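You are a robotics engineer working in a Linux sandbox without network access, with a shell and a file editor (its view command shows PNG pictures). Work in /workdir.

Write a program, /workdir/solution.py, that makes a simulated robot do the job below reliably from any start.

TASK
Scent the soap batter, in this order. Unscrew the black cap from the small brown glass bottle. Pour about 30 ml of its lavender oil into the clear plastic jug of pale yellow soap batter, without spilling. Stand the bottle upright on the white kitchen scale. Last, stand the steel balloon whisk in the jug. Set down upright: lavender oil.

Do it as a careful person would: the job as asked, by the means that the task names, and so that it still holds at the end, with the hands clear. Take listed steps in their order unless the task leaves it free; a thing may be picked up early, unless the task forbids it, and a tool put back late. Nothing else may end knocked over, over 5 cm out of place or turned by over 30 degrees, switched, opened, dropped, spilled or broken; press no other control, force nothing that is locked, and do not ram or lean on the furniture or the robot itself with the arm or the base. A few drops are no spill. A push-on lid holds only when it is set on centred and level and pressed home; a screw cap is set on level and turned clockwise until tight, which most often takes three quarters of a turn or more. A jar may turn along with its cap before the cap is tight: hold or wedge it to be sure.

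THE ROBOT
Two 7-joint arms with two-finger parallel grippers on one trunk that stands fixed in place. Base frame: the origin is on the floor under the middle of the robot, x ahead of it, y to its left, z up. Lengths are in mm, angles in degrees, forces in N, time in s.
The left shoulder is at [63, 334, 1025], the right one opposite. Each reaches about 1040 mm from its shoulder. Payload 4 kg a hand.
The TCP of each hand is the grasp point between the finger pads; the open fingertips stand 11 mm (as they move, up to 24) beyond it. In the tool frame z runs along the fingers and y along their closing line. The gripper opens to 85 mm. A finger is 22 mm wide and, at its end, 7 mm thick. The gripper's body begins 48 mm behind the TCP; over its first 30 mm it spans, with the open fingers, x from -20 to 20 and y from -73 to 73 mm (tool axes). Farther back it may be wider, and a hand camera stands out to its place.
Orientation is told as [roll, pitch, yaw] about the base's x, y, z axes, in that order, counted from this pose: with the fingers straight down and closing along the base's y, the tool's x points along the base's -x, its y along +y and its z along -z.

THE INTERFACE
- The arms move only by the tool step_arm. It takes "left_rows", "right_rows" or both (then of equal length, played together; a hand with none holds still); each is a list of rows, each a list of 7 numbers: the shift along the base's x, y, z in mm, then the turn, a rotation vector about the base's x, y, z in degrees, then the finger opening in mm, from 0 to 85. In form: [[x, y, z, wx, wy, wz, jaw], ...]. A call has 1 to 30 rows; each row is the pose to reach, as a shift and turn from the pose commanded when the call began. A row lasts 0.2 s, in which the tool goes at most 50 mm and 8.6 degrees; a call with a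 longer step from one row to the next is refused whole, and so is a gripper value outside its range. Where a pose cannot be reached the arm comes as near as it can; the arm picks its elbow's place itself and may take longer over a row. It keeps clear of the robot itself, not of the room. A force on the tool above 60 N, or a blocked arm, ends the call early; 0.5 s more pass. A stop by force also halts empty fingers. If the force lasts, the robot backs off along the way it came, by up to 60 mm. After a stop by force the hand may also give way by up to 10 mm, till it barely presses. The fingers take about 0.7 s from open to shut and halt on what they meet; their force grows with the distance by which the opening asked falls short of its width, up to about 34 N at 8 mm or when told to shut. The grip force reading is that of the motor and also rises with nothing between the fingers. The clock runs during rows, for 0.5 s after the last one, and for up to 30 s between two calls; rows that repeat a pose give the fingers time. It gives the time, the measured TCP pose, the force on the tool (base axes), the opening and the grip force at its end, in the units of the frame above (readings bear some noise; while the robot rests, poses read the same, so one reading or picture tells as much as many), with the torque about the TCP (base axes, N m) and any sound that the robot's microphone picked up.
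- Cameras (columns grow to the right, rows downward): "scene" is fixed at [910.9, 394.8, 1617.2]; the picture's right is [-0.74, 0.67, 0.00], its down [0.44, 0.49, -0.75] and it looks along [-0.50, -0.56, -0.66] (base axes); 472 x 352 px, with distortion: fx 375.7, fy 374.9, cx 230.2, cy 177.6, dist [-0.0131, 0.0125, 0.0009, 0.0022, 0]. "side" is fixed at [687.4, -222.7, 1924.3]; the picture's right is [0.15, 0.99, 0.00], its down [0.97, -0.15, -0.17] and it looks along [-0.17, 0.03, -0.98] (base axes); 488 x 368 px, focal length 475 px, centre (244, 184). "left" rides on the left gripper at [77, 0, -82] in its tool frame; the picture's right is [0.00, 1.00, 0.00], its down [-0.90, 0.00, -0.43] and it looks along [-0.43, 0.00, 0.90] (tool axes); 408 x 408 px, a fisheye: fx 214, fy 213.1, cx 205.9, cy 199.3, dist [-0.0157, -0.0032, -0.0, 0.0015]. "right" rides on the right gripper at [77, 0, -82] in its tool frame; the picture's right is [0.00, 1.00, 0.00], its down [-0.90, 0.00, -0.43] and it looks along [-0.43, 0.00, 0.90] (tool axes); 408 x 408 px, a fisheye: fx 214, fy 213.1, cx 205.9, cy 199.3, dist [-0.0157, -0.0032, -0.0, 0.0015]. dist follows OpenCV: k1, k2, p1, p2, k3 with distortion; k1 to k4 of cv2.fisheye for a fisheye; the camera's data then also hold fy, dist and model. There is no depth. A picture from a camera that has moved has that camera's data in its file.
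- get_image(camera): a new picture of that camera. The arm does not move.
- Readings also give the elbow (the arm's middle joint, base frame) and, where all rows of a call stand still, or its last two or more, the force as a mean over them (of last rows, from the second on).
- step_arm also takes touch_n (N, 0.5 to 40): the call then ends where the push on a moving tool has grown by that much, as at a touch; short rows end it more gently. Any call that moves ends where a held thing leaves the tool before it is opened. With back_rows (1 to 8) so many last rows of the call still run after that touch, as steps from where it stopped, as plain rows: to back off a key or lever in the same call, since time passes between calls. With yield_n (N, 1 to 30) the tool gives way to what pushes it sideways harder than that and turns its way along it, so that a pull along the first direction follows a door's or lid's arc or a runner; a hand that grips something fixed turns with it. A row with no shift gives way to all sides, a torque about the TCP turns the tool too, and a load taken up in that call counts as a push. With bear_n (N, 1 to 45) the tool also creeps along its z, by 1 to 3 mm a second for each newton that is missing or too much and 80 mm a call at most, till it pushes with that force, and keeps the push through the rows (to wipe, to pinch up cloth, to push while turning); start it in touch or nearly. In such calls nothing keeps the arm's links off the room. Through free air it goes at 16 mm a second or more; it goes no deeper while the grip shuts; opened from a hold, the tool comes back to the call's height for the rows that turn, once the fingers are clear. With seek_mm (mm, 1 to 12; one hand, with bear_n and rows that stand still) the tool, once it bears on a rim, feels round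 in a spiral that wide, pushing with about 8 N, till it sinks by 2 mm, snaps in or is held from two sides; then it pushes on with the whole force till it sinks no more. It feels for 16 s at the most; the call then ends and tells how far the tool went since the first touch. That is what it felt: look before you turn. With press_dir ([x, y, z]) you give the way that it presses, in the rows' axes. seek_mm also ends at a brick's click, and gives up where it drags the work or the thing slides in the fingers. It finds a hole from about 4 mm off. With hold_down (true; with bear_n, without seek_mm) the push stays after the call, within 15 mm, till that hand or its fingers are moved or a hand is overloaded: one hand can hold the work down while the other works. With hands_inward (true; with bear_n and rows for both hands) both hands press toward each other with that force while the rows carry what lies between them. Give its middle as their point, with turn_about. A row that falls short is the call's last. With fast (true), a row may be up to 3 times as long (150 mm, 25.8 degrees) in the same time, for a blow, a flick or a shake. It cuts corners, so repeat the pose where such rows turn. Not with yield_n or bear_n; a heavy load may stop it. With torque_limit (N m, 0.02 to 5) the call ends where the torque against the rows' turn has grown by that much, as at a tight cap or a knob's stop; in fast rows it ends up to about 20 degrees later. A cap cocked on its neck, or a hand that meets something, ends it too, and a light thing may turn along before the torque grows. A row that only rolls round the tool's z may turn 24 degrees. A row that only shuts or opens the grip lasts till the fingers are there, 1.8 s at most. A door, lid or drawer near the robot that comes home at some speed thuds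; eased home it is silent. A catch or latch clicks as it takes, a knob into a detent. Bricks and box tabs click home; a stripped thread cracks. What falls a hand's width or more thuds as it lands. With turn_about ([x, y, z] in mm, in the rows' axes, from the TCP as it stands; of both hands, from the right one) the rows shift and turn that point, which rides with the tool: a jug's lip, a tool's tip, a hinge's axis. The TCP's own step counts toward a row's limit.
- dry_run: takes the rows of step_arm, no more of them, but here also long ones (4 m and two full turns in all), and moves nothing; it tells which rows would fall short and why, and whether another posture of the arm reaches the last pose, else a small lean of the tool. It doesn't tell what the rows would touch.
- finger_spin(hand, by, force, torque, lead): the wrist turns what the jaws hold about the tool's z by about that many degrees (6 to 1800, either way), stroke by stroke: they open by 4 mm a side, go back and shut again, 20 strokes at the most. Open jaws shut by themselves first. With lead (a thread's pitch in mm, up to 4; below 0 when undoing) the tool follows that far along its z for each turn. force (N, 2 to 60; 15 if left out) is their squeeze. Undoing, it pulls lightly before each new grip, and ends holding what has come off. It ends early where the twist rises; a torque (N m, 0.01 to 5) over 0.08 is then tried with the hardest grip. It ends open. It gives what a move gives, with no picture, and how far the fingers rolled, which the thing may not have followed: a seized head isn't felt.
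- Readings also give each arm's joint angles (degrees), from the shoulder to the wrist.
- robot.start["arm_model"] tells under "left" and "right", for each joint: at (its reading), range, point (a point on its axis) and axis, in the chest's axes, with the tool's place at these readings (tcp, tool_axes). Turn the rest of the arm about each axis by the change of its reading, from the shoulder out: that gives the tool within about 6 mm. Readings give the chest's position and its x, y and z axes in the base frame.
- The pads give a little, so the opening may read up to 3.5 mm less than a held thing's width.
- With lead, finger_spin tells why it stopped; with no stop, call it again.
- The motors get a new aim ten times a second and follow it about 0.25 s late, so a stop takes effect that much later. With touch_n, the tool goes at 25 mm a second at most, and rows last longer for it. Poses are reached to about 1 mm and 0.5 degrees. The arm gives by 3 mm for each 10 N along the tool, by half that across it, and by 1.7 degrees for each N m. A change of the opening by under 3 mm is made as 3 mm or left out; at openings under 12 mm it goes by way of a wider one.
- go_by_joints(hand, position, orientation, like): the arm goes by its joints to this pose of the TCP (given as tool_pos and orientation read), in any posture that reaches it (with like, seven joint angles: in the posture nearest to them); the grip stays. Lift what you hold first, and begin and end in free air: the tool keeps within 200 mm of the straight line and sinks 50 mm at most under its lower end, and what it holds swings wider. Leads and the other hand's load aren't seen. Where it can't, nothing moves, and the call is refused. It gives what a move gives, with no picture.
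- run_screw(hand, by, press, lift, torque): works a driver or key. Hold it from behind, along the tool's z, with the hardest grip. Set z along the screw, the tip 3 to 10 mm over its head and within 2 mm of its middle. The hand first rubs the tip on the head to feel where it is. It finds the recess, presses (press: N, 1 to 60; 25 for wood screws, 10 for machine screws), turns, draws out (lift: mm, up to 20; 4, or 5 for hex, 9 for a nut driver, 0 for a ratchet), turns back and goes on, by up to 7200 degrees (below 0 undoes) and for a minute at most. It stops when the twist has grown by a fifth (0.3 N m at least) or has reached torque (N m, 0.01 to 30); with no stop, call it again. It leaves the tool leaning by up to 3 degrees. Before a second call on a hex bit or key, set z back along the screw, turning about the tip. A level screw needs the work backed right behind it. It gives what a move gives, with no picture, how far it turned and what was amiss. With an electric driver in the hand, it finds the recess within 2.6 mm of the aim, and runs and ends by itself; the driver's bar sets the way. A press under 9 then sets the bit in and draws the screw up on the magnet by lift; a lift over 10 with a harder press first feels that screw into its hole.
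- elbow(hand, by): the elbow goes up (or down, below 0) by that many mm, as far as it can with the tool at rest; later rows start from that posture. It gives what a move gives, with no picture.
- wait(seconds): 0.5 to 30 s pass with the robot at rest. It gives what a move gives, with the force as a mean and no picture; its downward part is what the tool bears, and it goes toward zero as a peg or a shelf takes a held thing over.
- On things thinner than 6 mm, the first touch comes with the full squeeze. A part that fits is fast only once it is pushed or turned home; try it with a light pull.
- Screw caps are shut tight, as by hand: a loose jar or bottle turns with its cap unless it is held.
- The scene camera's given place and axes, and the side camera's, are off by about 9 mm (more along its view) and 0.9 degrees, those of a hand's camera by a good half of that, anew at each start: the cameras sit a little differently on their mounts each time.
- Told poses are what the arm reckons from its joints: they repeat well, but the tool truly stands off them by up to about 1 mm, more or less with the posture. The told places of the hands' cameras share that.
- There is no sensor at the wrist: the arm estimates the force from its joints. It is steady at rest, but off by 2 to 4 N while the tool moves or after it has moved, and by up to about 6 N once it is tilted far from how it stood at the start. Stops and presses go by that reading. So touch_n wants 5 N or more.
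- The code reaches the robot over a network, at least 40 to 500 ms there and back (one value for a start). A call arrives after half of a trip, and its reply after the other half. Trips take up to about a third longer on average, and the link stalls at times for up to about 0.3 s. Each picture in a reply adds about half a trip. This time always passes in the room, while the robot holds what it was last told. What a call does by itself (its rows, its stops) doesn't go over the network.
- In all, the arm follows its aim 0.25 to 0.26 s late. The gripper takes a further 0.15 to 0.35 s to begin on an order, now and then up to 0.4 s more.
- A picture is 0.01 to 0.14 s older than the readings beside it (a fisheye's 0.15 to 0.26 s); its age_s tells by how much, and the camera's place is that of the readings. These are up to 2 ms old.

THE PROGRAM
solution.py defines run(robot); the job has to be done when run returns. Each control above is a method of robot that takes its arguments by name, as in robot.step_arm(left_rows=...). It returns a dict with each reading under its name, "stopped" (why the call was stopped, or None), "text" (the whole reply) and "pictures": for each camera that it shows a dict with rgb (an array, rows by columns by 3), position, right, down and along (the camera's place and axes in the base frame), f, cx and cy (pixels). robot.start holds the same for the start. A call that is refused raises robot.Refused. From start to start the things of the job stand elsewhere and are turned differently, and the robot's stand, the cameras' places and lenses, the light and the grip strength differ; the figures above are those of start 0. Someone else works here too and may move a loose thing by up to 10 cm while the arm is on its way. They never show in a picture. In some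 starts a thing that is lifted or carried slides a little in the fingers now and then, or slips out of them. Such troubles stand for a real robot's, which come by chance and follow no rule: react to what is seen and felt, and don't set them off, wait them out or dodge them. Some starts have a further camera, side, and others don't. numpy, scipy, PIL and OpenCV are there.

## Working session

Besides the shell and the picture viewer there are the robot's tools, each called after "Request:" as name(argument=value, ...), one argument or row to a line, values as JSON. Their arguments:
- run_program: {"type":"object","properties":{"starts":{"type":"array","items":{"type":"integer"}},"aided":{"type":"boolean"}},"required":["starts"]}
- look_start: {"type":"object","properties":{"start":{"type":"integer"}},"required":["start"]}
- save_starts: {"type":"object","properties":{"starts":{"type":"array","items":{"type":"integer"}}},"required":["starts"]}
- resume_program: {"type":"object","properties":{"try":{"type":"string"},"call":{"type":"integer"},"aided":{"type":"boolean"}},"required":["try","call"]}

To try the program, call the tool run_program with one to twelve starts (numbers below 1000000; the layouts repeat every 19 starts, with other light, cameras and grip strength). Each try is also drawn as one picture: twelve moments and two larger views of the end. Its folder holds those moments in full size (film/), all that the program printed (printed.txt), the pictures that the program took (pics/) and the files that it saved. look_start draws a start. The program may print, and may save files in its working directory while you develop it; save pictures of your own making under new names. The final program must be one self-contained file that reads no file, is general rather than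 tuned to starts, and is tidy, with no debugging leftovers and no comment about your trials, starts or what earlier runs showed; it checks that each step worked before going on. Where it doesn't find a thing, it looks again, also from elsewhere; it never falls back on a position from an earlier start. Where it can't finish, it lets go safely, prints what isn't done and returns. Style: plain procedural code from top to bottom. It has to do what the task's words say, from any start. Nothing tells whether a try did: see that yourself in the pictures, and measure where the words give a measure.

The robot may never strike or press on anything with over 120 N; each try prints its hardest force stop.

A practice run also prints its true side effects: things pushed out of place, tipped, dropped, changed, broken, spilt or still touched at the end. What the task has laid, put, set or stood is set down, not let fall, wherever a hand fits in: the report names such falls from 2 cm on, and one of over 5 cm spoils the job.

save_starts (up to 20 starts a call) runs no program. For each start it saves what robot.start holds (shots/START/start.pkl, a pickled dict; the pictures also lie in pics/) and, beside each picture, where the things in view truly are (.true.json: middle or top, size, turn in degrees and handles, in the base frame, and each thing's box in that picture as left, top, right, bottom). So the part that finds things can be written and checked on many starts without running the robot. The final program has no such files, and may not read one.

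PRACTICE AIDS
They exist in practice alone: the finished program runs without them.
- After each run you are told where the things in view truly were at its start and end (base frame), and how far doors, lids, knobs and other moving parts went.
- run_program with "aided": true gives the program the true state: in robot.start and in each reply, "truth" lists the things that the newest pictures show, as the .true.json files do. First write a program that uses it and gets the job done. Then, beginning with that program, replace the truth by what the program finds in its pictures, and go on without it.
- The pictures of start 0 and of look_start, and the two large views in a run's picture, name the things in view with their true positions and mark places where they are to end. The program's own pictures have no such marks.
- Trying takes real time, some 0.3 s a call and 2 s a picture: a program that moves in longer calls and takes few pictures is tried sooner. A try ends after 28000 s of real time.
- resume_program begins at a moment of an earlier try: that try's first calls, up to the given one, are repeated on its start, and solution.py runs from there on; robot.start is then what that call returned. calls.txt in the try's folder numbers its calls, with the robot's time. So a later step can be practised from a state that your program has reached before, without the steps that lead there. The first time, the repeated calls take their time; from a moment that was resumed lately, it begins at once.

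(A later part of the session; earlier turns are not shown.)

```bash
cd /workdir && cat dev/p1_base.py
```

```text
"""Scent the soap batter: uncap the oil, pour 30 ml, bottle on the scale, whisk in the jug.

Lengths are in mm and angles in degrees. A pose is a 4 x 4 matrix in the base frame.
`st` is a dict with the robot, its newest readings and the places of the things last seen.
A step that goes wrong raises RuntimeError.
"""
import contextlib
import itertools

import cv2
import numpy as np
from scipy import ndimage, optimize
from scipy.spatial.transform import Rotation

UP = np.array([0.0, 0.0, 1.0])
FINGERS_DOWN = np.diag([-1.0, 1.0, -1.0])
OTHER = {"left": "right", "right": "left"}

# Sizes of the things; heights are counted from the table top.
TABLE = 800.0
BOTTLE_RADIUS, BOTTLE_HEIGHT, NECK_RADIUS = 20.0, 85.0, 10.3
CAP_RADIUS, CAP_HEIGHT, CAP_TOP = 14.3, 15.0, 88.0
JUG_RADIUS, JUG_HEIGHT, JUG_REACH = 54.0, 120.0, 104.0
BATTER_RADIUS, BATTER_HEIGHT = 49.0, 88.0
SCALE_HALF_LENGTH, SCALE_HALF_WIDTH, SCALE_HEIGHT, PAN_OFFSET = 110.0, 85.0, 18.0, 18.0
BUTTON, DISPLAY = np.array([-86.0, -55.0, 0.0]), np.array([-84.0, -20.0, SCALE_HEIGHT])
WHISK_LENGTH, BALLOON_RADIUS, HANDLE_RADIUS, WHISK_SLOPE = 206.0, 23.0, 9.0, 4.7


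# ---------------------------------------------------------------- geometry

def heading(azimuth):
    return np.array([np.cos(np.radians(azimuth)), np.sin(np.radians(azimuth)), 0.0])


def azimuth_of(vector):
    return np.degrees(np.arctan2(vector[1], vector[0]))


def angle_apart(a, b):
    return abs((a - b + 180.0) % 360.0 - 180.0)


def turn(vector):
    return Rotation.from_rotvec(np.asarray(vector, float), degrees=True).as_matrix()


def turn_between(a, b):
    return Rotation.from_matrix(b[:3, :3] @ a[:3, :3].T).as_rotvec(degrees=True)


def pose_at(place, axes, point=(0.0, 0.0, 0.0)):
    """The pose with these axes that brings a point of the tool frame to this place."""
    pose = np.eye(4)
    pose[:3, :3] = axes
    pose[:3, 3] = np.asarray(place, float) - axes @ np.asarray(point, float)
    return pose


def shifted(pose, by):
    return pose_at(pose[:3, 3] + by, pose[:3, :3])


def placed(pose, points):
    return np.asarray(points, float) @ pose[:3, :3].T + pose[:3, 3]


def blend(a, b, share):
    return pose_at(a[:3, 3] + share * (b[:3, 3] - a[:3, 3]), turn(share * turn_between(a, b)) @ a[:3, :3])


def facing(azimuth, dip):
    """Tool axes with the fingers toward an azimuth, dipped below level, and the camera on top."""
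    z = heading(azimuth) * np.cos(np.radians(dip)) - UP * np.sin(np.radians(dip))
    y = heading(azimuth - 90.0)
    return np.column_stack([np.cross(y, z), y, z])


# ---------------------------------------------------------------- moving

def tool(st, hand):
    axes = Rotation.from_euler("xyz", st["now"][hand + "_orientation"], degrees=True).as_matrix()
    return pose_at(st["now"][hand + "_tool_pos"], axes @ FINGERS_DOWN)


def joints(st, hand):
    return np.array(st["now"][hand + "_joint angles"], float)


def opening(st, hand):
    return st["now"][hand + "_gripper_width"]


def holds(st, hand, width):
    return st["jaw"][hand] == 0 and width - 5.0 < opening(st, hand) < width + 3.0


def is_near(a, b, mm, degrees):
    return np.linalg.norm(a[:3, 3] - b[:3, 3]) < mm and np.linalg.norm(turn_between(a, b)) < degrees


def rest(st, seconds):
    st["now"].update(st["robot"].wait(seconds=seconds))


def step(st, hand, poses, mm=25.0, degrees=6.0, ease=False, **options):
    """Move through the poses, at most mm and degrees a row. Returns why it stopped early, or None."""
    aims = [st["aim"][hand]]
    for goal in poses:
        begin = aims[-1]
        need = max(np.linalg.norm(goal[:3, 3] - begin[:3, 3]) / mm,
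                   np.linalg.norm(turn_between(begin, goal)) / degrees, 1.0)
        shares = np.linspace(0.0, 1.0, int(np.ceil(need * (1.6 if ease else 1.0))) + 1)[1:]
        aims += [blend(begin, goal, (1.0 - np.cos(np.pi * s)) / 2.0 if ease else s) for s in shares]
    for first in range(0, len(aims) - 1, 30):
        begin, part = aims[first], aims[first + 1:first + 31]
        rows = [[*(aim[:3, 3] - begin[:3, 3]).tolist(), *turn_between(begin, aim).tolist(), st["jaw"][hand]]
                for aim in part]
        reply = st["robot"].step_arm(**{hand + "_rows": rows}, **options)
        st["now"].update(reply)
        followed = not reply["stopped"] and is_near(tool(st, hand), part[-1], 8.0, 4.0)
        st["aim"][hand] = part[-1] if followed else tool(st, hand)
        if not followed:
            return reply["stopped"] or "the arm fell short of its aim"
    return None


def move(st, hand, poses, **options):
    stopped = step(st, hand, poses, **options)
    if stopped:
        raise RuntimeError(stopped)


def set_jaw(st, hand, width):
    st["jaw"][hand] = float(width)
    step(st, hand, [st["aim"][hand]])


def lower_until_touch(st, hand, most):
    """Go straight down until the tool is stopped twice at the same height. Returns whether it was."""
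    lowest = shifted(st["aim"][hand], -most * UP)
    touches = [np.inf]
    while len(touches) < 8 and step(st, hand, [lowest], mm=2.5, touch_n=6):
        touches.append(tool(st, hand)[2, 3])
        if touches[-2] - touches[-1] < 1.5:
            return True
    return False


# ---------------------------------------------------------------- planning

# Balls [x, y, z, radius] in the tool frame that cover the hand behind its fingers.
HAND_BALLS = np.array([
    [0, 52, -55, 19], [0, -52, -55, 19], [0, 52, -80, 19], [0, -52, -80, 19], [0, 0, -72, 24],
    [0, 0, -122, 40], [0, 0, -160, 42], [0, 0, -205, 40], [-41, 0, -102, 16], [-41, 0, -116, 16],
    [80, 0, -102, 21], [54, 30, -157, 20], [54, -30, -157, 20]], float)
FINGER_COUNT = 4
HAND_COUNT = FINGER_COUNT + len(HAND_BALLS)


def forward(st, hand, q):
    """For each row of joint angles: the TCP, the tool's axes, and each joint's point and axis."""
    arm, chest = st["arms"][hand], st["chest"]
    axes, origin = np.tile(chest[:3, :3], (len(q), 1, 1)), np.tile(chest[:3, 3], (len(q), 1))
    points, lines = [], []
    for i in range(7):
        line, point = np.array(arm["axis"][i]) / np.linalg.norm(arm["axis"][i]), np.array(arm["point"][i])
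        points.append(axes @ point + origin)
        lines.append(axes @ line)
        skew, angle = np.cross(np.eye(3), line), np.radians(q[:, i] - arm["at"][i])[:, None, None]
        axes = axes @ (np.eye(3) + np.sin(angle) * skew + (1.0 - np.cos(angle)) * (skew @ skew))
        origin = points[-1] - axes @ point
    return axes @ arm["tcp"] + origin, axes @ np.transpose(arm["tool_axes"]), np.stack(points, 1), np.stack(lines, 1)


def inverse(st, hand, poses, q, rounds):
    """Bring each posture to its pose with least joint motion, as the arm does. Also gives the miss."""
    low, high = np.transpose(st["arms"][hand]["range"])
    for _ in range(rounds):
        tcp, axes, points, lines = forward(st, hand, q)
        twist = Rotation.from_matrix(poses[:, :3, :3] @ axes.transpose(0, 2, 1)).as_rotvec()
        error = np.hstack([(poses[:, :3, 3] - tcp) / 300.0, twist])
        slopes = np.concatenate([np.cross(lines, tcp[:, None] - points) / 300.0, lines], 2)
        normal = slopes.transpose(0, 2, 1) @ slopes + 1e-3 * np.eye(6)
        change = (slopes @ np.linalg.solve(normal, error[..., None]))[..., 0]
        q = np.clip(q + np.degrees(change / np.maximum(1.0, 2.0 * np.abs(change).max(1, keepdims=True))), low, high)
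    return q, 300.0 * np.linalg.norm(error, axis=1)


def arm_balls(st, hand, q, jaw):
    """Centres and radii of balls that cover the fingers, the hand and then the links, for each posture."""
    tcp, axes, points, _ = forward(st, hand, q)
    fingers = [[0, side * (jaw / 2 + out), z, radius] for out, z, radius in ((5, 3, 14), (15, -28, 19)) for side in (1, -1)]
    balls = np.vstack([fingers, HAND_BALLS, [[0, 0, -255, 48]]])
    shoulder, elbow, wrist = points[:, 1], points[:, 3], points[:, 5]
    links = [a + share * (b - a) for a, b in ((wrist, elbow), (elbow, shoulder)) for share in np.arange(5) / 5]
    centres = np.concatenate([balls[:, :3] @ axes.transpose(0, 2, 1) + tcp[:, None], np.stack(links, 1)], 1)
    return centres, np.concatenate([balls[:, 3], np.full(len(links), 60.0)])


def gap_to_block(points, place, azimuth, half_length, half_width, rounding, height):
    """Distance of points from an upright block with rounded corners."""
    offset = points - place
    along = np.maximum(np.abs(offset @ heading(azimuth)) - half_length, 0.0)
    across = np.maximum(np.abs(offset @ heading(azimuth + 90.0)) - half_width, 0.0)
    beside, above = np.hypot(along, across) - rounding, offset[..., 2] - height
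    return np.where((beside > 0) & (above > 0), np.hypot(beside, above), np.maximum(beside, above))


def gap_to_clutter(points):
    """Distance of points from the far left corner of the table, which is kept out of: tall things stand there."""
    return gap_to_block(points, [1000.0, 360.0, TABLE], 0.0, 300.0, 300.0, 0.0, 225.0)


def gap_to_things(st, points, ignore=()):
    """Distance of points from the nearest thing that is known to be on the table."""
    shapes = {"bottle": [(0, 0, BOTTLE_RADIUS, CAP_TOP)], "cap": [(0, 0, CAP_RADIUS, CAP_HEIGHT)],
              "jug": [(0, 0, JUG_RADIUS, JUG_HEIGHT), (JUG_REACH - 18, 0, 18, JUG_HEIGHT)],
              "scale": [(SCALE_HALF_LENGTH, SCALE_HALF_WIDTH, 0, SCALE_HEIGHT + 3)],
              "whisk": [(WHISK_LENGTH / 2 - BALLOON_RADIUS, 0, BALLOON_RADIUS, 2 * BALLOON_RADIUS)]}
    gap = gap_to_clutter(points)
    for name, thing in st["things"].items():
        if name not in ignore:
            for shape in shapes[name]:
                gap = np.minimum(gap, gap_to_block(points, thing["place"], thing["azimuth"], *shape))
    return gap


def clearances(st, hand, q, jaw, ignore=(), hands_meet=False):
    """For each posture the gaps: hand to table and things, links to them, and arm to the robot itself."""
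    centres, radii = arm_balls(st, hand, q, jaw)
    room = np.minimum(gap_to_things(st, centres, ignore), centres[..., 2] - TABLE) - radii
    others, other_radii = arm_balls(st, OTHER[hand], joints(st, OTHER[hand])[None], opening(st, OTHER[hand]))
    squares = (centres ** 2).sum(2)[..., None] + (others[0] ** 2).sum(1) - 2.0 * centres @ others[0].T
    apart = np.sqrt(np.maximum(squares, 0.0)) - radii[:, None] - other_radii
    if hands_meet:
        apart[:, :HAND_COUNT, :HAND_COUNT] = np.inf
    robot = np.minimum(apart.min(2), np.linalg.norm(centres[..., :2] - st["chest"][:2, 3], axis=2) - 50.0 - radii)
    for shoulder in st["shoulders"].values():
        column = gap_to_block(centres[:, :HAND_COUNT + 3], shoulder, 0.0, 0.0, 0.0, 55.0, 55.0)
        robot[:, :HAND_COUNT + 3] = np.minimum(robot[:, :HAND_COUNT + 3], column - radii[:HAND_COUNT + 3])
    return room[:, :HAND_COUNT].min(1), room[:, HAND_COUNT:].min(1), robot.min(1)


def plan(st, hand, paths, costs, jaw, posture=None, seeds=10, **allow):
    """Rank paths (equally long lists of poses) by cost, joint room and clearance.

    The arm begins them in the given posture, or else in any.
    Gives (cost, number of the path, posture at its first pose) for each one the arm can follow, best first.
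    """
    if not len(paths):
        return []
    paths = np.array(paths)
    low, high = np.transpose(st["arms"][hand]["range"])
    which = np.repeat(np.arange(len(paths)), seeds if posture is None else 1)
    q = np.tile(joints(st, hand) if posture is None else posture, (len(which), 1))
    if posture is None:
        fresh = np.arange(len(which)) % seeds > 0
        q[fresh] = st["random"].uniform([-70, 0, -60, 40, -130, -90, -170], [90, 60, 60, 130, 130, 90, 170], (fresh.sum(), 7))
        q = inverse(st, hand, paths[which, 0], q, 22)[0]
    first = q.copy()
    cost = np.asarray(costs, float)[which] + 0.01 * np.abs(q - joints(st, hand)).sum(1)
    worst = np.zeros(len(which))
    for k in range(paths.shape[1]):
        before = q
        q, miss = inverse(st, hand, paths[which, k], q, 6)
        hand_gap, link_gap, robot_gap = clearances(st, hand, q, jaw, **allow)
        joint_room = np.minimum(q - low, high - q)
        elbow_height = forward(st, hand, q)[2][:, 3, 2]
        worst = np.maximum(worst, (np.maximum(35.0 - joint_room, 0.0) ** 2).sum(1) / 30.0
                           + 1.5 * np.maximum(20.0 - hand_gap, 0.0) + 0.3 * np.maximum(80.0 - link_gap, 0.0)
                           + 0.5 * np.maximum(80.0 - robot_gap, 0.0) + 0.05 * np.maximum(1250.0 - elbow_height, 0.0)
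                           + np.maximum(np.abs(q - before)[:, :6].max(1) - 25.0, 0.0))
        cost = cost + 0.02 * np.abs(q - before).sum(1)
        good = (miss < 1.0) & (joint_room.min(1) > 4.0) & (hand_gap > 2.0) & (link_gap > 15.0) & (robot_gap > 20.0)
        which, q, first, cost, worst = which[good], q[good], first[good], cost[good], worst[good]
        if not good.any():
            return []
    order = np.argsort(cost + worst)
    order = order[np.sort(np.unique(which[order], return_index=True)[1])]
    return [(cost[i] + worst[i], which[i], first[i]) for i in order]


def swing_is_clear(st, hand, q):
    """Whether the postures keep the arm off the robot and high over all that is on the table."""
    centres, radii = arm_balls(st, hand, q, opening(st, hand))
    height = (np.minimum(centres[..., 2] - TABLE - st["tallest"], gap_to_clutter(centres)) - radii).min(1) - 25.0
    robot_gap = clearances(st, hand, q, opening(st, hand))[2] - 50.0
    ahead = forward(st, hand, q)[0][:, 0] - 230.0
    return all(gap.min() >= min(0.0, gap[0] - 3.0, gap[-1] - 3.0) for gap in (height, robot_gap, ahead))


def travel(st, hand, goal, posture):
    """Swing the arm by its joints, through free air, to a pose in a chosen posture."""
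    low, high = np.transpose(st["arms"][hand]["range"])
    shares = np.linspace(0.0, 1.0, 17)[1:, None]
    refusals = 0
    for spread in np.linspace(0.0, 90.0, 900):
        begin = joints(st, hand)
        via = np.clip((begin + posture) / 2.0 + st["random"].normal(0.0, spread + 8.0 * refusals, 7), low + 8.0, high - 8.0)
        route = np.vstack([begin, begin + shares * (via - begin), via + shares * (posture - via)])
        if not swing_is_clear(st, hand, route):
            continue
        try:
            follow_route(st, hand, route)
            return move(st, hand, [goal])
        except st["robot"].Refused:
            refusals += 1
            if refusals > 8:
                break
    raise RuntimeError("no free way for the %s arm" % hand)


def follow_route(st, hand, route):
    """Go along a list of postures in legs that are each nearly straight and clear."""
    tcp, axes, _, _ = forward(st, hand, route)
    at = 0
    while at < len(route) - 1:
        for to in range(len(route) - 1, at, -1):
            leg = np.linspace(route[at], route[to], 17)
            stray = forward(st, hand, leg)[0] - np.linspace(tcp[at], tcp[to], 17)
            if np.linalg.norm(stray, axis=1).max() < 70.0 and stray[:, 2].min() > -25.0 and swing_is_clear(st, hand, leg):
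                break
        angles = Rotation.from_matrix(axes[to] @ FINGERS_DOWN).as_euler("xyz", degrees=True)
        reply = st["robot"].go_by_joints(hand=hand, position=tcp[to].tolist(), orientation=angles.tolist(),
                                         like=route[to].tolist())
        st["now"].update(reply)
        st["aim"][hand] = pose_at(tcp[to], axes[to])
        if reply["stopped"] or not is_near(tool(st, hand), st["aim"][hand], 8.0, 4.0):
            st["aim"][hand] = tool(st, hand)
            raise RuntimeError(reply["stopped"] or "the arm fell short of its aim")
        at = to


def go_to_one_of(st, hand, poses):
    """Swing the arm to the handiest of these poses; the earlier ones are preferred."""
    if any(is_near(tool(st, hand), pose, 5.0, 3.0) for pose in poses):
        return
    ranked = plan(st, hand, [[pose] for pose in poses], 2.0 * np.arange(len(poses)), opening(st, hand), seeds=20)
    if not ranked:
        raise RuntimeError("the %s arm cannot reach a place to look from" % hand)
    _, number, posture = ranked[0]
    travel(st, hand, poses[number], posture)


def park(st, hand):
    """Take the hand to its own side of the table, high up, with its camera looking down."""
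    side = np.sign(st["shoulders"][hand][1])
    go_to_one_of(st, hand, [pose_at([430.0, side * y, TABLE + 380.0], facing(0.0, 60.0)) for y in (480.0, 600.0)])


def rise_clear(st, hand):
    """Lift an empty hand straight up, then on toward its shoulder until it is over all that is on the table."""
    low = shifted(st["aim"][hand], 40.0 * UP)
    inward = st["shoulders"][hand] - low[:3, 3]
    nearer = np.clip(np.hypot(*inward[:2]) - 620.0, 0.0, 70.0) * heading(azimuth_of(inward))
    step(st, hand, [low, shifted(low, max(TABLE + st["tallest"] + 80.0 - low[2, 3], 0.0) * UP + nearer)])
```

```bash
cd /workdir && cat dev/p2_see.py
```

```text
# ---------------------------------------------------------------- pictures

# A finger's outline in the tool frame, as its hand's camera sees it with the jaws wide open.
FINGER_OUTLINE = np.array([[11, 49.5, -2], [11, 49.5, 11], [11, 42.5, 11], [-11, 42.5, 11], [-11, 42.5, -22]])


def pixels_of(view, rays):
    """Rows and columns at which a fisheye camera shows points given in its own frame."""
    x, y, z = np.moveaxis(rays, -1, 0)
    off_axis = np.hypot(x, y) + 1e-9
    angle = np.minimum(np.arctan2(off_axis, z), 1.6)
    spread = angle * np.polyval([*view["dist"][::-1], 1.0], angle ** 2) / off_axis
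    return np.stack([view["fy"] * y * spread + view["cy"], view["f"] * x * spread + view["cx"]])


def sample(view, layer, points):
    """The values of a layer of the picture at points of the base frame; NaN where they are hidden."""
    pixels = pixels_of(view, placed(np.linalg.inv(view["pose"]), points))
    return ndimage.map_coordinates(view[layer], pixels, order=1, cval=np.nan)


def mean_seen(values):
    """The mean over the last axis; it shrinks toward zero when over a third of the values is hidden."""
    return np.nansum(values, -1) / np.maximum(np.isfinite(values).sum(-1), 0.67 * values.shape[-1])


def grid(centre, reach, spacing):
    lines = [c + s * np.arange(-round(r / s), round(r / s) + 1) for c, r, s in zip(centre, reach, spacing)]
    return np.stack(np.meshgrid(*lines), -1).reshape(-1, len(lines))


def best_of(score, guesses, spacing, rounds=4):
    """The guess with the best score, refined on ever finer grids round it, and that score."""
    spacing = np.asarray(spacing, float)
    for _ in range(rounds + 1):
        scores = np.concatenate([score(part) for part in np.array_split(guesses, len(guesses) // 3000 + 1)])
        best = guesses[scores.argmax()]
        guesses = grid(best, 1.5 * spacing, np.maximum(spacing / 2.0, 1e-6))
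        spacing = spacing / 2.0
    return best, scores.max()


def hidden_pixels(st, view, hand):
    """Where the picture shows the robot's own arms, or nothing."""
    rows, columns = np.indices(view["rgb"].shape[:2])
    hidden = (np.hypot(columns - view["cx"], rows - view["cy"]) > 1.07 * view["f"]).astype(np.uint8)
    other = OTHER[hand]
    centres, radii = arm_balls(st, other, joints(st, other)[None], opening(st, other))
    rays = placed(np.linalg.inv(view["pose"]), centres[0])
    sizes = 1.2 * view["f"] * np.arcsin(np.minimum(radii / np.linalg.norm(rays, axis=1), 1.0))
    for (row, column), size, ray in zip(pixels_of(view, rays).T, sizes, rays):
        if ray[2] > 0:
            cv2.circle(hidden, (int(column), int(row)), int(size), 1, -1)
    y = opening(st, hand) / 2.0
    z = 25.0 - 13.0 * (y / 42.5) ** 2
    half = np.array([[-13, y - 2, z - 40], [-13, y - 2, z], [13, y - 2, z], [13, y + 9, z], [13, y + 16, z - 15],
                     [13, y + 16, z - 36], [20, y + 36, z - 40], [20, 90, -65], [-20, 60, -90]])
    outline = pixels_of(view, placed(np.linalg.inv(st["mounts"][hand]), np.vstack([half[::-1], half * [1, -1, 1]])))
    return cv2.fillPoly(hidden, [outline[::-1].T.round().astype(np.int32)], 1) > 0


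def develop(st, picture, hand):
    """Add to a picture its camera's pose and layers of brightness and tint, counted from the table's white."""
    view = dict(picture, pose=tool(st, hand) @ st["mounts"][hand])
    rgb = cv2.GaussianBlur(picture["rgb"].astype(np.float32), (0, 0), 0.6) / st["white"][hand]
    rgb[hidden_pixels(st, view, hand)] = np.nan
    rgb /= np.nanpercentile(rgb.max(2), 90)
    red, green, blue = np.moveaxis(np.log(rgb + 0.06), 2, 0)
    view.update(light=rgb.max(2), brown=red - blue, red=red - green, green=green - 0.7 * red - 0.3 * blue,
                yellow=green - blue - 1.5 * np.abs(red - green))
    view["yellow"][(picture["rgb"].min(2) > 245) | (rgb.min(2) > 1.08)] = np.nan  # glare hides the tint
    return view


def look(st, hand):
    return develop(st, st["robot"].get_image(camera=hand)["pictures"][hand], hand)


def calibrate(st, hand, picture):
    """Learn from a picture of the open fingers over the table how the camera sits and how it tints white.

    Returns whether the fingers stood out well enough.
    """
    colours = cv2.blur(picture["rgb"], (5, 5)).reshape(-1, 3)
    colours = colours[colours.max(1) < 250].astype(float)
    white = np.median(colours[colours[:, 2] >= np.percentile(colours[:, 2], 90)], axis=0)
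    st["white"][hand] = (white / white.mean()).astype(np.float32)
    rgb = cv2.GaussianBlur(picture["rgb"] / white, (0, 0), 0.8)
    shade = np.minimum(rgb.max(2) + 1.5 * (rgb[..., 0] - rgb[..., 2]), 1.0)

    axes = np.column_stack([picture["right"], picture["down"], picture["along"]])
    told = np.linalg.inv(tool(st, hand)) @ pose_at(picture["position"], Rotation.from_matrix(axes).as_matrix())
    points, inward = [], []
    for side in (1.0, -1.0):
        corners = placed(np.linalg.inv(told), FINGER_OUTLINE * [1.0, side, 1.0])
        for a, b in zip(corners[:-1], corners[1:]):
            points += list(np.linspace(a, b, 9)[1:-1])
            inward += [side * np.cross(b, a) / np.linalg.norm(np.cross(b, a))] * 7
    probes = np.array(points) + 0.8 * np.array([-1.0, 1.0])[:, None, None] * np.array(inward)

    def outline_contrast(guesses):
        rays = (probes - guesses[:, None, None, :3]) @ turn(guesses[:, 3:] * UP)[:, None]
        values = ndimage.map_coordinates(shade, pixels_of(picture, rays), order=1)
        return (values[:, 0] - values[:, 1]).mean(1)

    spacing = [1.5, 1.5, 1.5, 1.0]
    error, match = best_of(outline_contrast, grid(np.zeros(4), [15.0, 15.0, 21.0, 1.0], spacing), spacing)
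    st["mounts"][hand] = told @ pose_at(error[:3], turn(error[3] * UP))
    return match > 0.22


# ---------------------------------------------------------------- what the things look like
# Each score takes guesses [x, y, azimuth] and gives about 1 where the picture shows the thing, 0 where not.

def probe(view, layer, guesses, points):
    """A layer's values at points [along, across, height] of a thing, for each guess."""
    return sample(view, layer, points @ turn(-guesses[:, 2:] * UP) + (guesses * [1.0, 1.0, 0.0] + TABLE * UP)[:, None])


def contrast(view, layer, guesses, low, high, full):
    """By how much a layer is higher at each of some points than at its partner, from -1 to 1."""
    return np.tanh(1.5 * (probe(view, layer, guesses, high) - probe(view, layer, guesses, low)) / full)


def ring(radius, height, angles=range(0, 360, 20)):
    return np.array([radius * heading(angle) + height * UP for angle in angles])


def bottle_score(view, guesses):
    """A dark top, the cap or the mouth, over a dark red shoulder."""
    eye = view["pose"][:3, 3]
    guesses = np.column_stack([guesses[:, :2], azimuth_of((guesses - eye).T)])
    margin = 0.006 * (eye[2] - TABLE)

    def edge(radius, height, angles):
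        inner, outer = (probe(view, "light", guesses, ring(radius + out, height, angles)) for out in (-margin, margin))
        step = np.log((outer + 0.1) / (inner + 0.1))
        return mean_seen(np.tanh(2.0 * np.maximum(step, -0.7 * step)))

    top = np.maximum(*[0.45 * edge(radius, height, range(-90, 91, 15)) + 0.15 * edge(radius, height - 8.0, (-100, -90, 90, 100))
                       for radius, height in ((CAP_RADIUS, CAP_TOP), (NECK_RADIUS, BOTTLE_HEIGHT))])
    outline = top + 0.4 * edge(BOTTLE_RADIUS, 58.0, (-120, -105, -90, -75, 75, 90, 105, 120))
    shoulder = ring(17.0, 65.0, range(110, 251, 20))
    body = np.vstack([shoulder, ring(8.0, BOTTLE_HEIGHT, range(0, 360, 60)), ring(NECK_RADIUS, 76.0, (150, 210))])
    dark = np.clip(3.5 - 5.0 * probe(view, "light", guesses, body), 0.0, 1.0)
    red = np.tanh(mean_seen(probe(view, "red", guesses, shoulder)) / 0.12)
    return outline * mean_seen(dark) ** 2 * (0.3 + 0.7 * red)


def batter_score(view, guesses):
    yellow = probe(view, "yellow", guesses, np.vstack([ring(radius, BATTER_HEIGHT, range(0, 360, 30)) for radius in (22.0, 44.0)]))
    return np.maximum(mean_seen(np.tanh(yellow / 0.12)), 0.0)


def jug_score(view, guesses):
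    """The batter's outline, a disc drawn out toward the spout, save where it also shows through the wall."""
    angles = np.concatenate([np.arange(-135.0, 136.0, 10.0), np.arange(145.0, 216.0, 5.0)])
    radii = BATTER_RADIUS + 14.0 * np.maximum(1.0 - angle_apart(angles, 180.0) / 48.0, 0.0) ** 2
    inner, outer = ((radii + out)[:, None] * ring(1.0, 0.0, angles) + BATTER_HEIGHT * UP for out in (-3.0, 3.0))
    edge = contrast(view, "yellow", guesses, outer, inner, 0.25)
    to_eye = view["pose"][:3, 3] - guesses * [1.0, 1.0, 0.0] - (TABLE + BATTER_HEIGHT) * UP
    outward = ring(1.0, -0.25, angles) @ turn(-guesses[:, 2:] * UP)
    weights = np.where((outward * to_eye[:, None]).sum(2) > BATTER_RADIUS, 0.1, 1.0)
    return mean_seen(edge * weights) / weights.mean(1) * batter_score(view, guesses)


def button_score(view, guesses):
    rim = contrast(view, "light", guesses, ring(6.0, 21.0, range(0, 360, 45)), ring(14.0, SCALE_HEIGHT, range(0, 360, 45)), 0.4)
    return np.maximum(mean_seen(rim), 0.0)


def scale_score(view, guesses):
    """From the place of its black button on: a pale green display in a white plate, the maker's name beyond."""
    def patch(along, across):
        return np.array([[a, b, SCALE_HEIGHT] for a in along for b in across]) - BUTTON

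    across = np.arange(-20.0, 21.0, 8.0)
    display = patch((-90.0, -78.0), across)
    greener = mean_seen(contrast(view, "green", guesses, patch((-104.0, -62.0), across), display, 0.04))
    pale = mean_seen(np.clip(2.5 - 10.0 * probe(view, "green", guesses, np.vstack([display, ring(6.0, 21.0)])), 0.0, 1.0))
    name = mean_seen(contrast(view, "light", guesses, patch((91.0, 91.0), 0.8 * across), patch((82.0, 100.0), 0.8 * across), 0.12))
    plate = np.vstack([patch((-50.0, 10.0, 70.0), (-65.0, 0.0, 65.0)), patch((-103.0, -65.0), (-55.0, -20.0, 20.0, 55.0))])
    white = np.clip(6.0 * probe(view, "light", guesses, plate) - 8.0 * np.abs(probe(view, "brown", guesses, plate)) - 2.5, 0.0, 1.0)
    return button_score(view, guesses) * greener * pale * (0.6 + 0.4 * name) * mean_seen(white) ** 2


def whisk_points(along, across):
    """Points beside the axis of the lying whisk, counted from its middle toward the balloon."""
    along, across = np.broadcast_arrays(np.asarray(along, float), across)
    height = BALLOON_RADIUS - (WHISK_LENGTH / 2 - BALLOON_RADIUS - along) * np.sin(np.radians(WHISK_SLOPE))
    return np.column_stack([along, across, height])


def steel_contrast(view, guesses, inner, outer):
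    """How much greyer or darker some points are than the bare ground beside them."""
    greyer = probe(view, "brown", guesses, outer) - probe(view, "brown", guesses, inner)
    ground = probe(view, "light", guesses, outer)
    darker = 1.0 - probe(view, "light", guesses, inner) / (ground + 0.01)
    return np.tanh(3.0 * (np.maximum(greyer, 0.0) + np.maximum(darker, 0.0))) * np.clip(5.0 * ground - 1.5, 0.0, 1.0)


def thin_steel_score(view, guesses):
    return mean_seen(steel_contrast(view, guesses, ring(0.0, 16.0, range(0, 360, 45)), ring(24.0, 16.0, range(0, 360, 45))))


def whisk_score(view, guesses):
    """A slim handle and a widening balloon with bare ground all round."""
    handle, balloon, width = np.arange(-95.0, -5.0, 14.0), np.array([15.0, 35.0, 55.0, 70.0, 85.0]), np.array([6.0, 13.0, 19.0, 22.0, 21.0])
    slim = np.minimum(*[steel_contrast(view, guesses, whisk_points(handle, 5.5 * side), whisk_points(handle, 17.0 * side)) for side in (1, -1)])
    wires = np.minimum(*[sum(steel_contrast(view, guesses, whisk_points(balloon, share * side * width), whisk_points(balloon, side * (width + 12.0)))
                             for share in (0.2, 0.5, 0.8)) / 3.0 for side in (1, -1)])
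    across = np.array([-4.0, 0.0, 4.0])
    butt = steel_contrast(view, guesses, whisk_points(-98.0, across), whisk_points(-112.0, across))
    tip = steel_contrast(view, guesses, whisk_points(97.0, across), whisk_points(114.0, across))
    ground = probe(view, "light", guesses, whisk_points([-116, -85, -45, -5, 35, 80, 118, 80, 35, -5, -45, -85],
                                                        [0, 24, 24, 24, 30, 38, 0, -38, -30, -24, -24, -24]))
    even = 1.0 - mean_seen(np.clip(5.0 * np.abs(ground - np.roll(ground, 1, 1)) - 0.3, 0.0, 1.0))
    return mean_seen(slim) * np.sqrt(mean_seen(wires)) * (0.2 + 0.6 * mean_seen(butt) + 0.2 * mean_seen(tip)) * even


def standing_whisk_score(view, jug):
    """How well a dark handle shows anywhere round the jug's rim, rising from its floor."""
    ways = np.array([facing(azimuth, lean)[:, 0] for azimuth in range(0, 360, 4) for lean in range(16, 40, 2)])[:, None]
    points = jug["place"] + BALLOON_RADIUS * UP + np.arange(115.0, 176.0, 10.0)[:, None] * ways
    sides = np.cross(points - view["pose"][:3, 3], ways)
    sides /= np.linalg.norm(sides, axis=2, keepdims=True)
    darker = np.minimum(*[1.0 - sample(view, "light", points + 5.0 * side) / sample(view, "light", points + 17.0 * side)
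                          for side in (sides, -sides)])
    return mean_seen(np.tanh(3.0 * darker)).max()


# ---------------------------------------------------------------- finding things

# For each thing: a quick hint, how many of its best places to try, the score, and the steps in mm and degrees.
MATCHERS = {"bottle": (bottle_score, 5, bottle_score, 4.0, 0.0), "jug": (batter_score, 120, jug_score, 4.0, 10.0),
            "scale": (button_score, 100, scale_score, 4.0, 4.0), "whisk": (thin_steel_score, 400, whisk_score, 6.0, 6.0)}
SURE_MATCH = {"bottle": 0.45, "jug": 0.3, "scale": 0.52, "whisk": 0.4}
LIKELY = 0.58  # the share of that score which will do where another picture bears it out
TABLE_MIDDLE, TABLE_REACH = np.array([600.0, -100.0, TABLE]), 520.0


def best_match(st, view, name, near, reach, ruled_out=()):
    """Where within reach of a place, and at its height, a picture looks most like a thing; and the score there."""
    hint, keep, score, spacing, turning = MATCHERS[name]
    view = dict(view, pose=shifted(view["pose"], (TABLE - near[2]) * UP))
    mark = BUTTON if name == "scale" else np.zeros(3)
    reach += np.linalg.norm(mark)
    spacing = min(spacing, reach / 12.0)
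    places = grid([near[0], near[1], 0.0], [reach, reach, 0.0], [spacing, spacing, 1.0])
    free = np.isfinite(probe(view, "light", places, ring(0.0, 50.0, [0]))[:, 0]) & (places[:, 0] > 230.0)
    if name == "whisk":  # the dark edge of another thing looks much like it
        free &= gap_to_things(st, places + TABLE * UP, ignore=("whisk", "cap")) > 22.0
    for place in ruled_out:
        free &= np.linalg.norm(places[:, :2] - place[:2], axis=1) > 40.0 + np.linalg.norm(mark)
    if not free.any():
        return None, 0.0
    hints = np.concatenate([hint(view, part) for part in np.array_split(places[free], free.sum() // 3000 + 1)])
    turns = np.arange(0.0, 360.0, turning or 360.0)[:, None] * UP
    guesses = (places[free][np.argsort(-hints)[:keep], None] + turns).reshape(-1, 3)
    (x, y, azimuth), match = best_of(lambda part: score(view, part), guesses, [spacing, spacing, turning])
    return {"place": np.array([x, y, near[2]]) - turn(azimuth * UP) @ mark, "azimuth": azimuth}, match


def viewpoint(st, hand, place, azimuth, distance, height):
    """The tool's pose that has its camera look toward an azimuth at a place, from a distance and a height."""
    dip = np.degrees(np.arctan2(height, distance)) - 15.0
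    return pose_at(place - distance * heading(azimuth) + height * UP, facing(azimuth, dip), st["mounts"][hand][:3, 3])


def look_closely(st, hand, name, place):
    """Look down on a place, anew from elsewhere if need be, and note the thing there. Returns whether it is."""
    for _ in range(3):
        ahead = azimuth_of(place - st["shoulders"][hand])
        poses = [viewpoint(st, hand, place, ahead + swerve, distance, 300.0)
                 for swerve in range(-60, 61, 30) for distance in (55.0, 140.0)]
        poses = [pose for pose in poses if not is_near(tool(st, hand), pose, 50.0, 45.0)]
        ranked = plan(st, hand, [[pose] for pose in poses], np.zeros(len(poses)), 85.0, seeds=20)
        if not ranked:
            return False
        travel(st, hand, poses[ranked[0][1]], ranked[0][2])
        thing, match = best_match(st, look(st, hand), name, place, 140.0)
        if match > SURE_MATCH[name]:
            if np.linalg.norm(thing["place"] - place) < 45.0:
                st["things"][name] = thing
                return True
            place = thing["place"]
    return False


def find(st, hand, name):
    """Look for a thing where it was last seen, and else over the whole table from one lookout after another."""
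    if st["jaw"][OTHER[hand]] > 0:
        park(st, OTHER[hand])
    if st["jaw"][hand] < 85.0:
        set_jaw(st, hand, 85.0)
    if name in st["things"] and look_closely(st, hand, name, st["things"][name]["place"]):
        return
    side, ruled_out = np.sign(st["shoulders"][hand][1]), []
    for x, y in ((400.0, 230.0), (420.0, 0.0), (620.0, 200.0), (400.0, 460.0)):
        go_to_one_of(st, hand, [pose_at([x, TABLE_MIDDLE[1] + side * y, TABLE + 350.0], facing(0.0, 62.0))])
        thing, match = best_match(st, look(st, hand), name, TABLE_MIDDLE, TABLE_REACH, ruled_out)
        if match > LIKELY * SURE_MATCH[name]:
            if look_closely(st, hand, name, thing["place"]):
                return
            ruled_out.append(thing["place"])
    raise RuntimeError("the %s was not found" % name)


def see_again(st, hand, name, leeway):
    """The place and azimuth of a thing in a new picture; it has to be near where it was."""
    place = st["things"][name]["place"]
    thing, match = best_match(st, look(st, hand), name, place, leeway + 12.0)
    if match < LIKELY * SURE_MATCH[name] or np.linalg.norm(thing["place"] - place) > leeway:
        raise RuntimeError("the %s is not seen where it was" % name)
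    return thing


def is_in_place(st, hand, name):
    """Have the free hand look from its side at the thing under the other hand; a new place is noted."""
    thing = st["things"][name]
    mark = thing["place"] + turn(thing["azimuth"] * UP) @ {"jug": BATTER_HEIGHT * UP, "scale": DISPLAY}[name]
    across = -90.0 * np.sign(st["shoulders"][hand][1])
    centres, radii = arm_balls(st, OTHER[hand], joints(st, OTHER[hand])[None], opening(st, OTHER[hand]))
    poses = []
    for swerve, distance in itertools.product((0.0, -25.0, 25.0, -50.0, 50.0, -75.0, 75.0), (270.0, 350.0, 440.0, 540.0)):
        pose = viewpoint(st, hand, thing["place"], across + swerve, distance, 270.0 + 0.4 * distance)
        sight_line = np.linspace((pose @ st["mounts"][hand])[:3, 3], mark, 30)[:, None]
        if (np.linalg.norm(sight_line - centres, axis=2) - radii).min() > 25.0:
            poses.append(pose)
    for _ in range(3):
        go_to_one_of(st, hand, poses)
        view = look(st, hand)
        seen, match = best_match(st, view, name, thing["place"], 120.0)
        if match > LIKELY * SURE_MATCH[name]:
            pixels = pixels_of(view, placed(np.linalg.inv(view["pose"]), [mark, mark + seen["place"] - thing["place"]]))
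            if np.linalg.norm(np.diff(pixels)) < np.radians(2.0) * view["f"]:
                return True
            thing["place"] = seen["place"]
            return False
        poses = [pose for pose in poses if not is_near(tool(st, hand), pose, 110.0, 180.0)]
    raise RuntimeError("the %s is not seen where it was" % name)


def unevenness(view, points):
    """About 0 where the picture shows one bare surface at all these points, and up to 1 where it does not."""
    return np.fmin(np.ptp(sample(view, "light", points)) + np.ptp(sample(view, "brown", points)), 1.0)


def survey(st):
    """Get to know both hand cameras, then find the things that the arms must keep clear of."""
    for hand in OTHER:
        side = np.sign(st["shoulders"][hand][1])
        set_jaw(st, hand, 85.0)
        for x, y in ((560.0, 210.0), (600.0, 150.0), (520.0, 270.0)):
            go_to_one_of(st, hand, [pose_at([x, side * y, TABLE + 250.0], facing(0.0, 60.0))])
            if calibrate(st, hand, st["robot"].get_image(camera=hand)["pictures"][hand]):
                break
    find(st, "left", "scale")
    find(st, "right", "jug")
    find(st, "right", "whisk")
```

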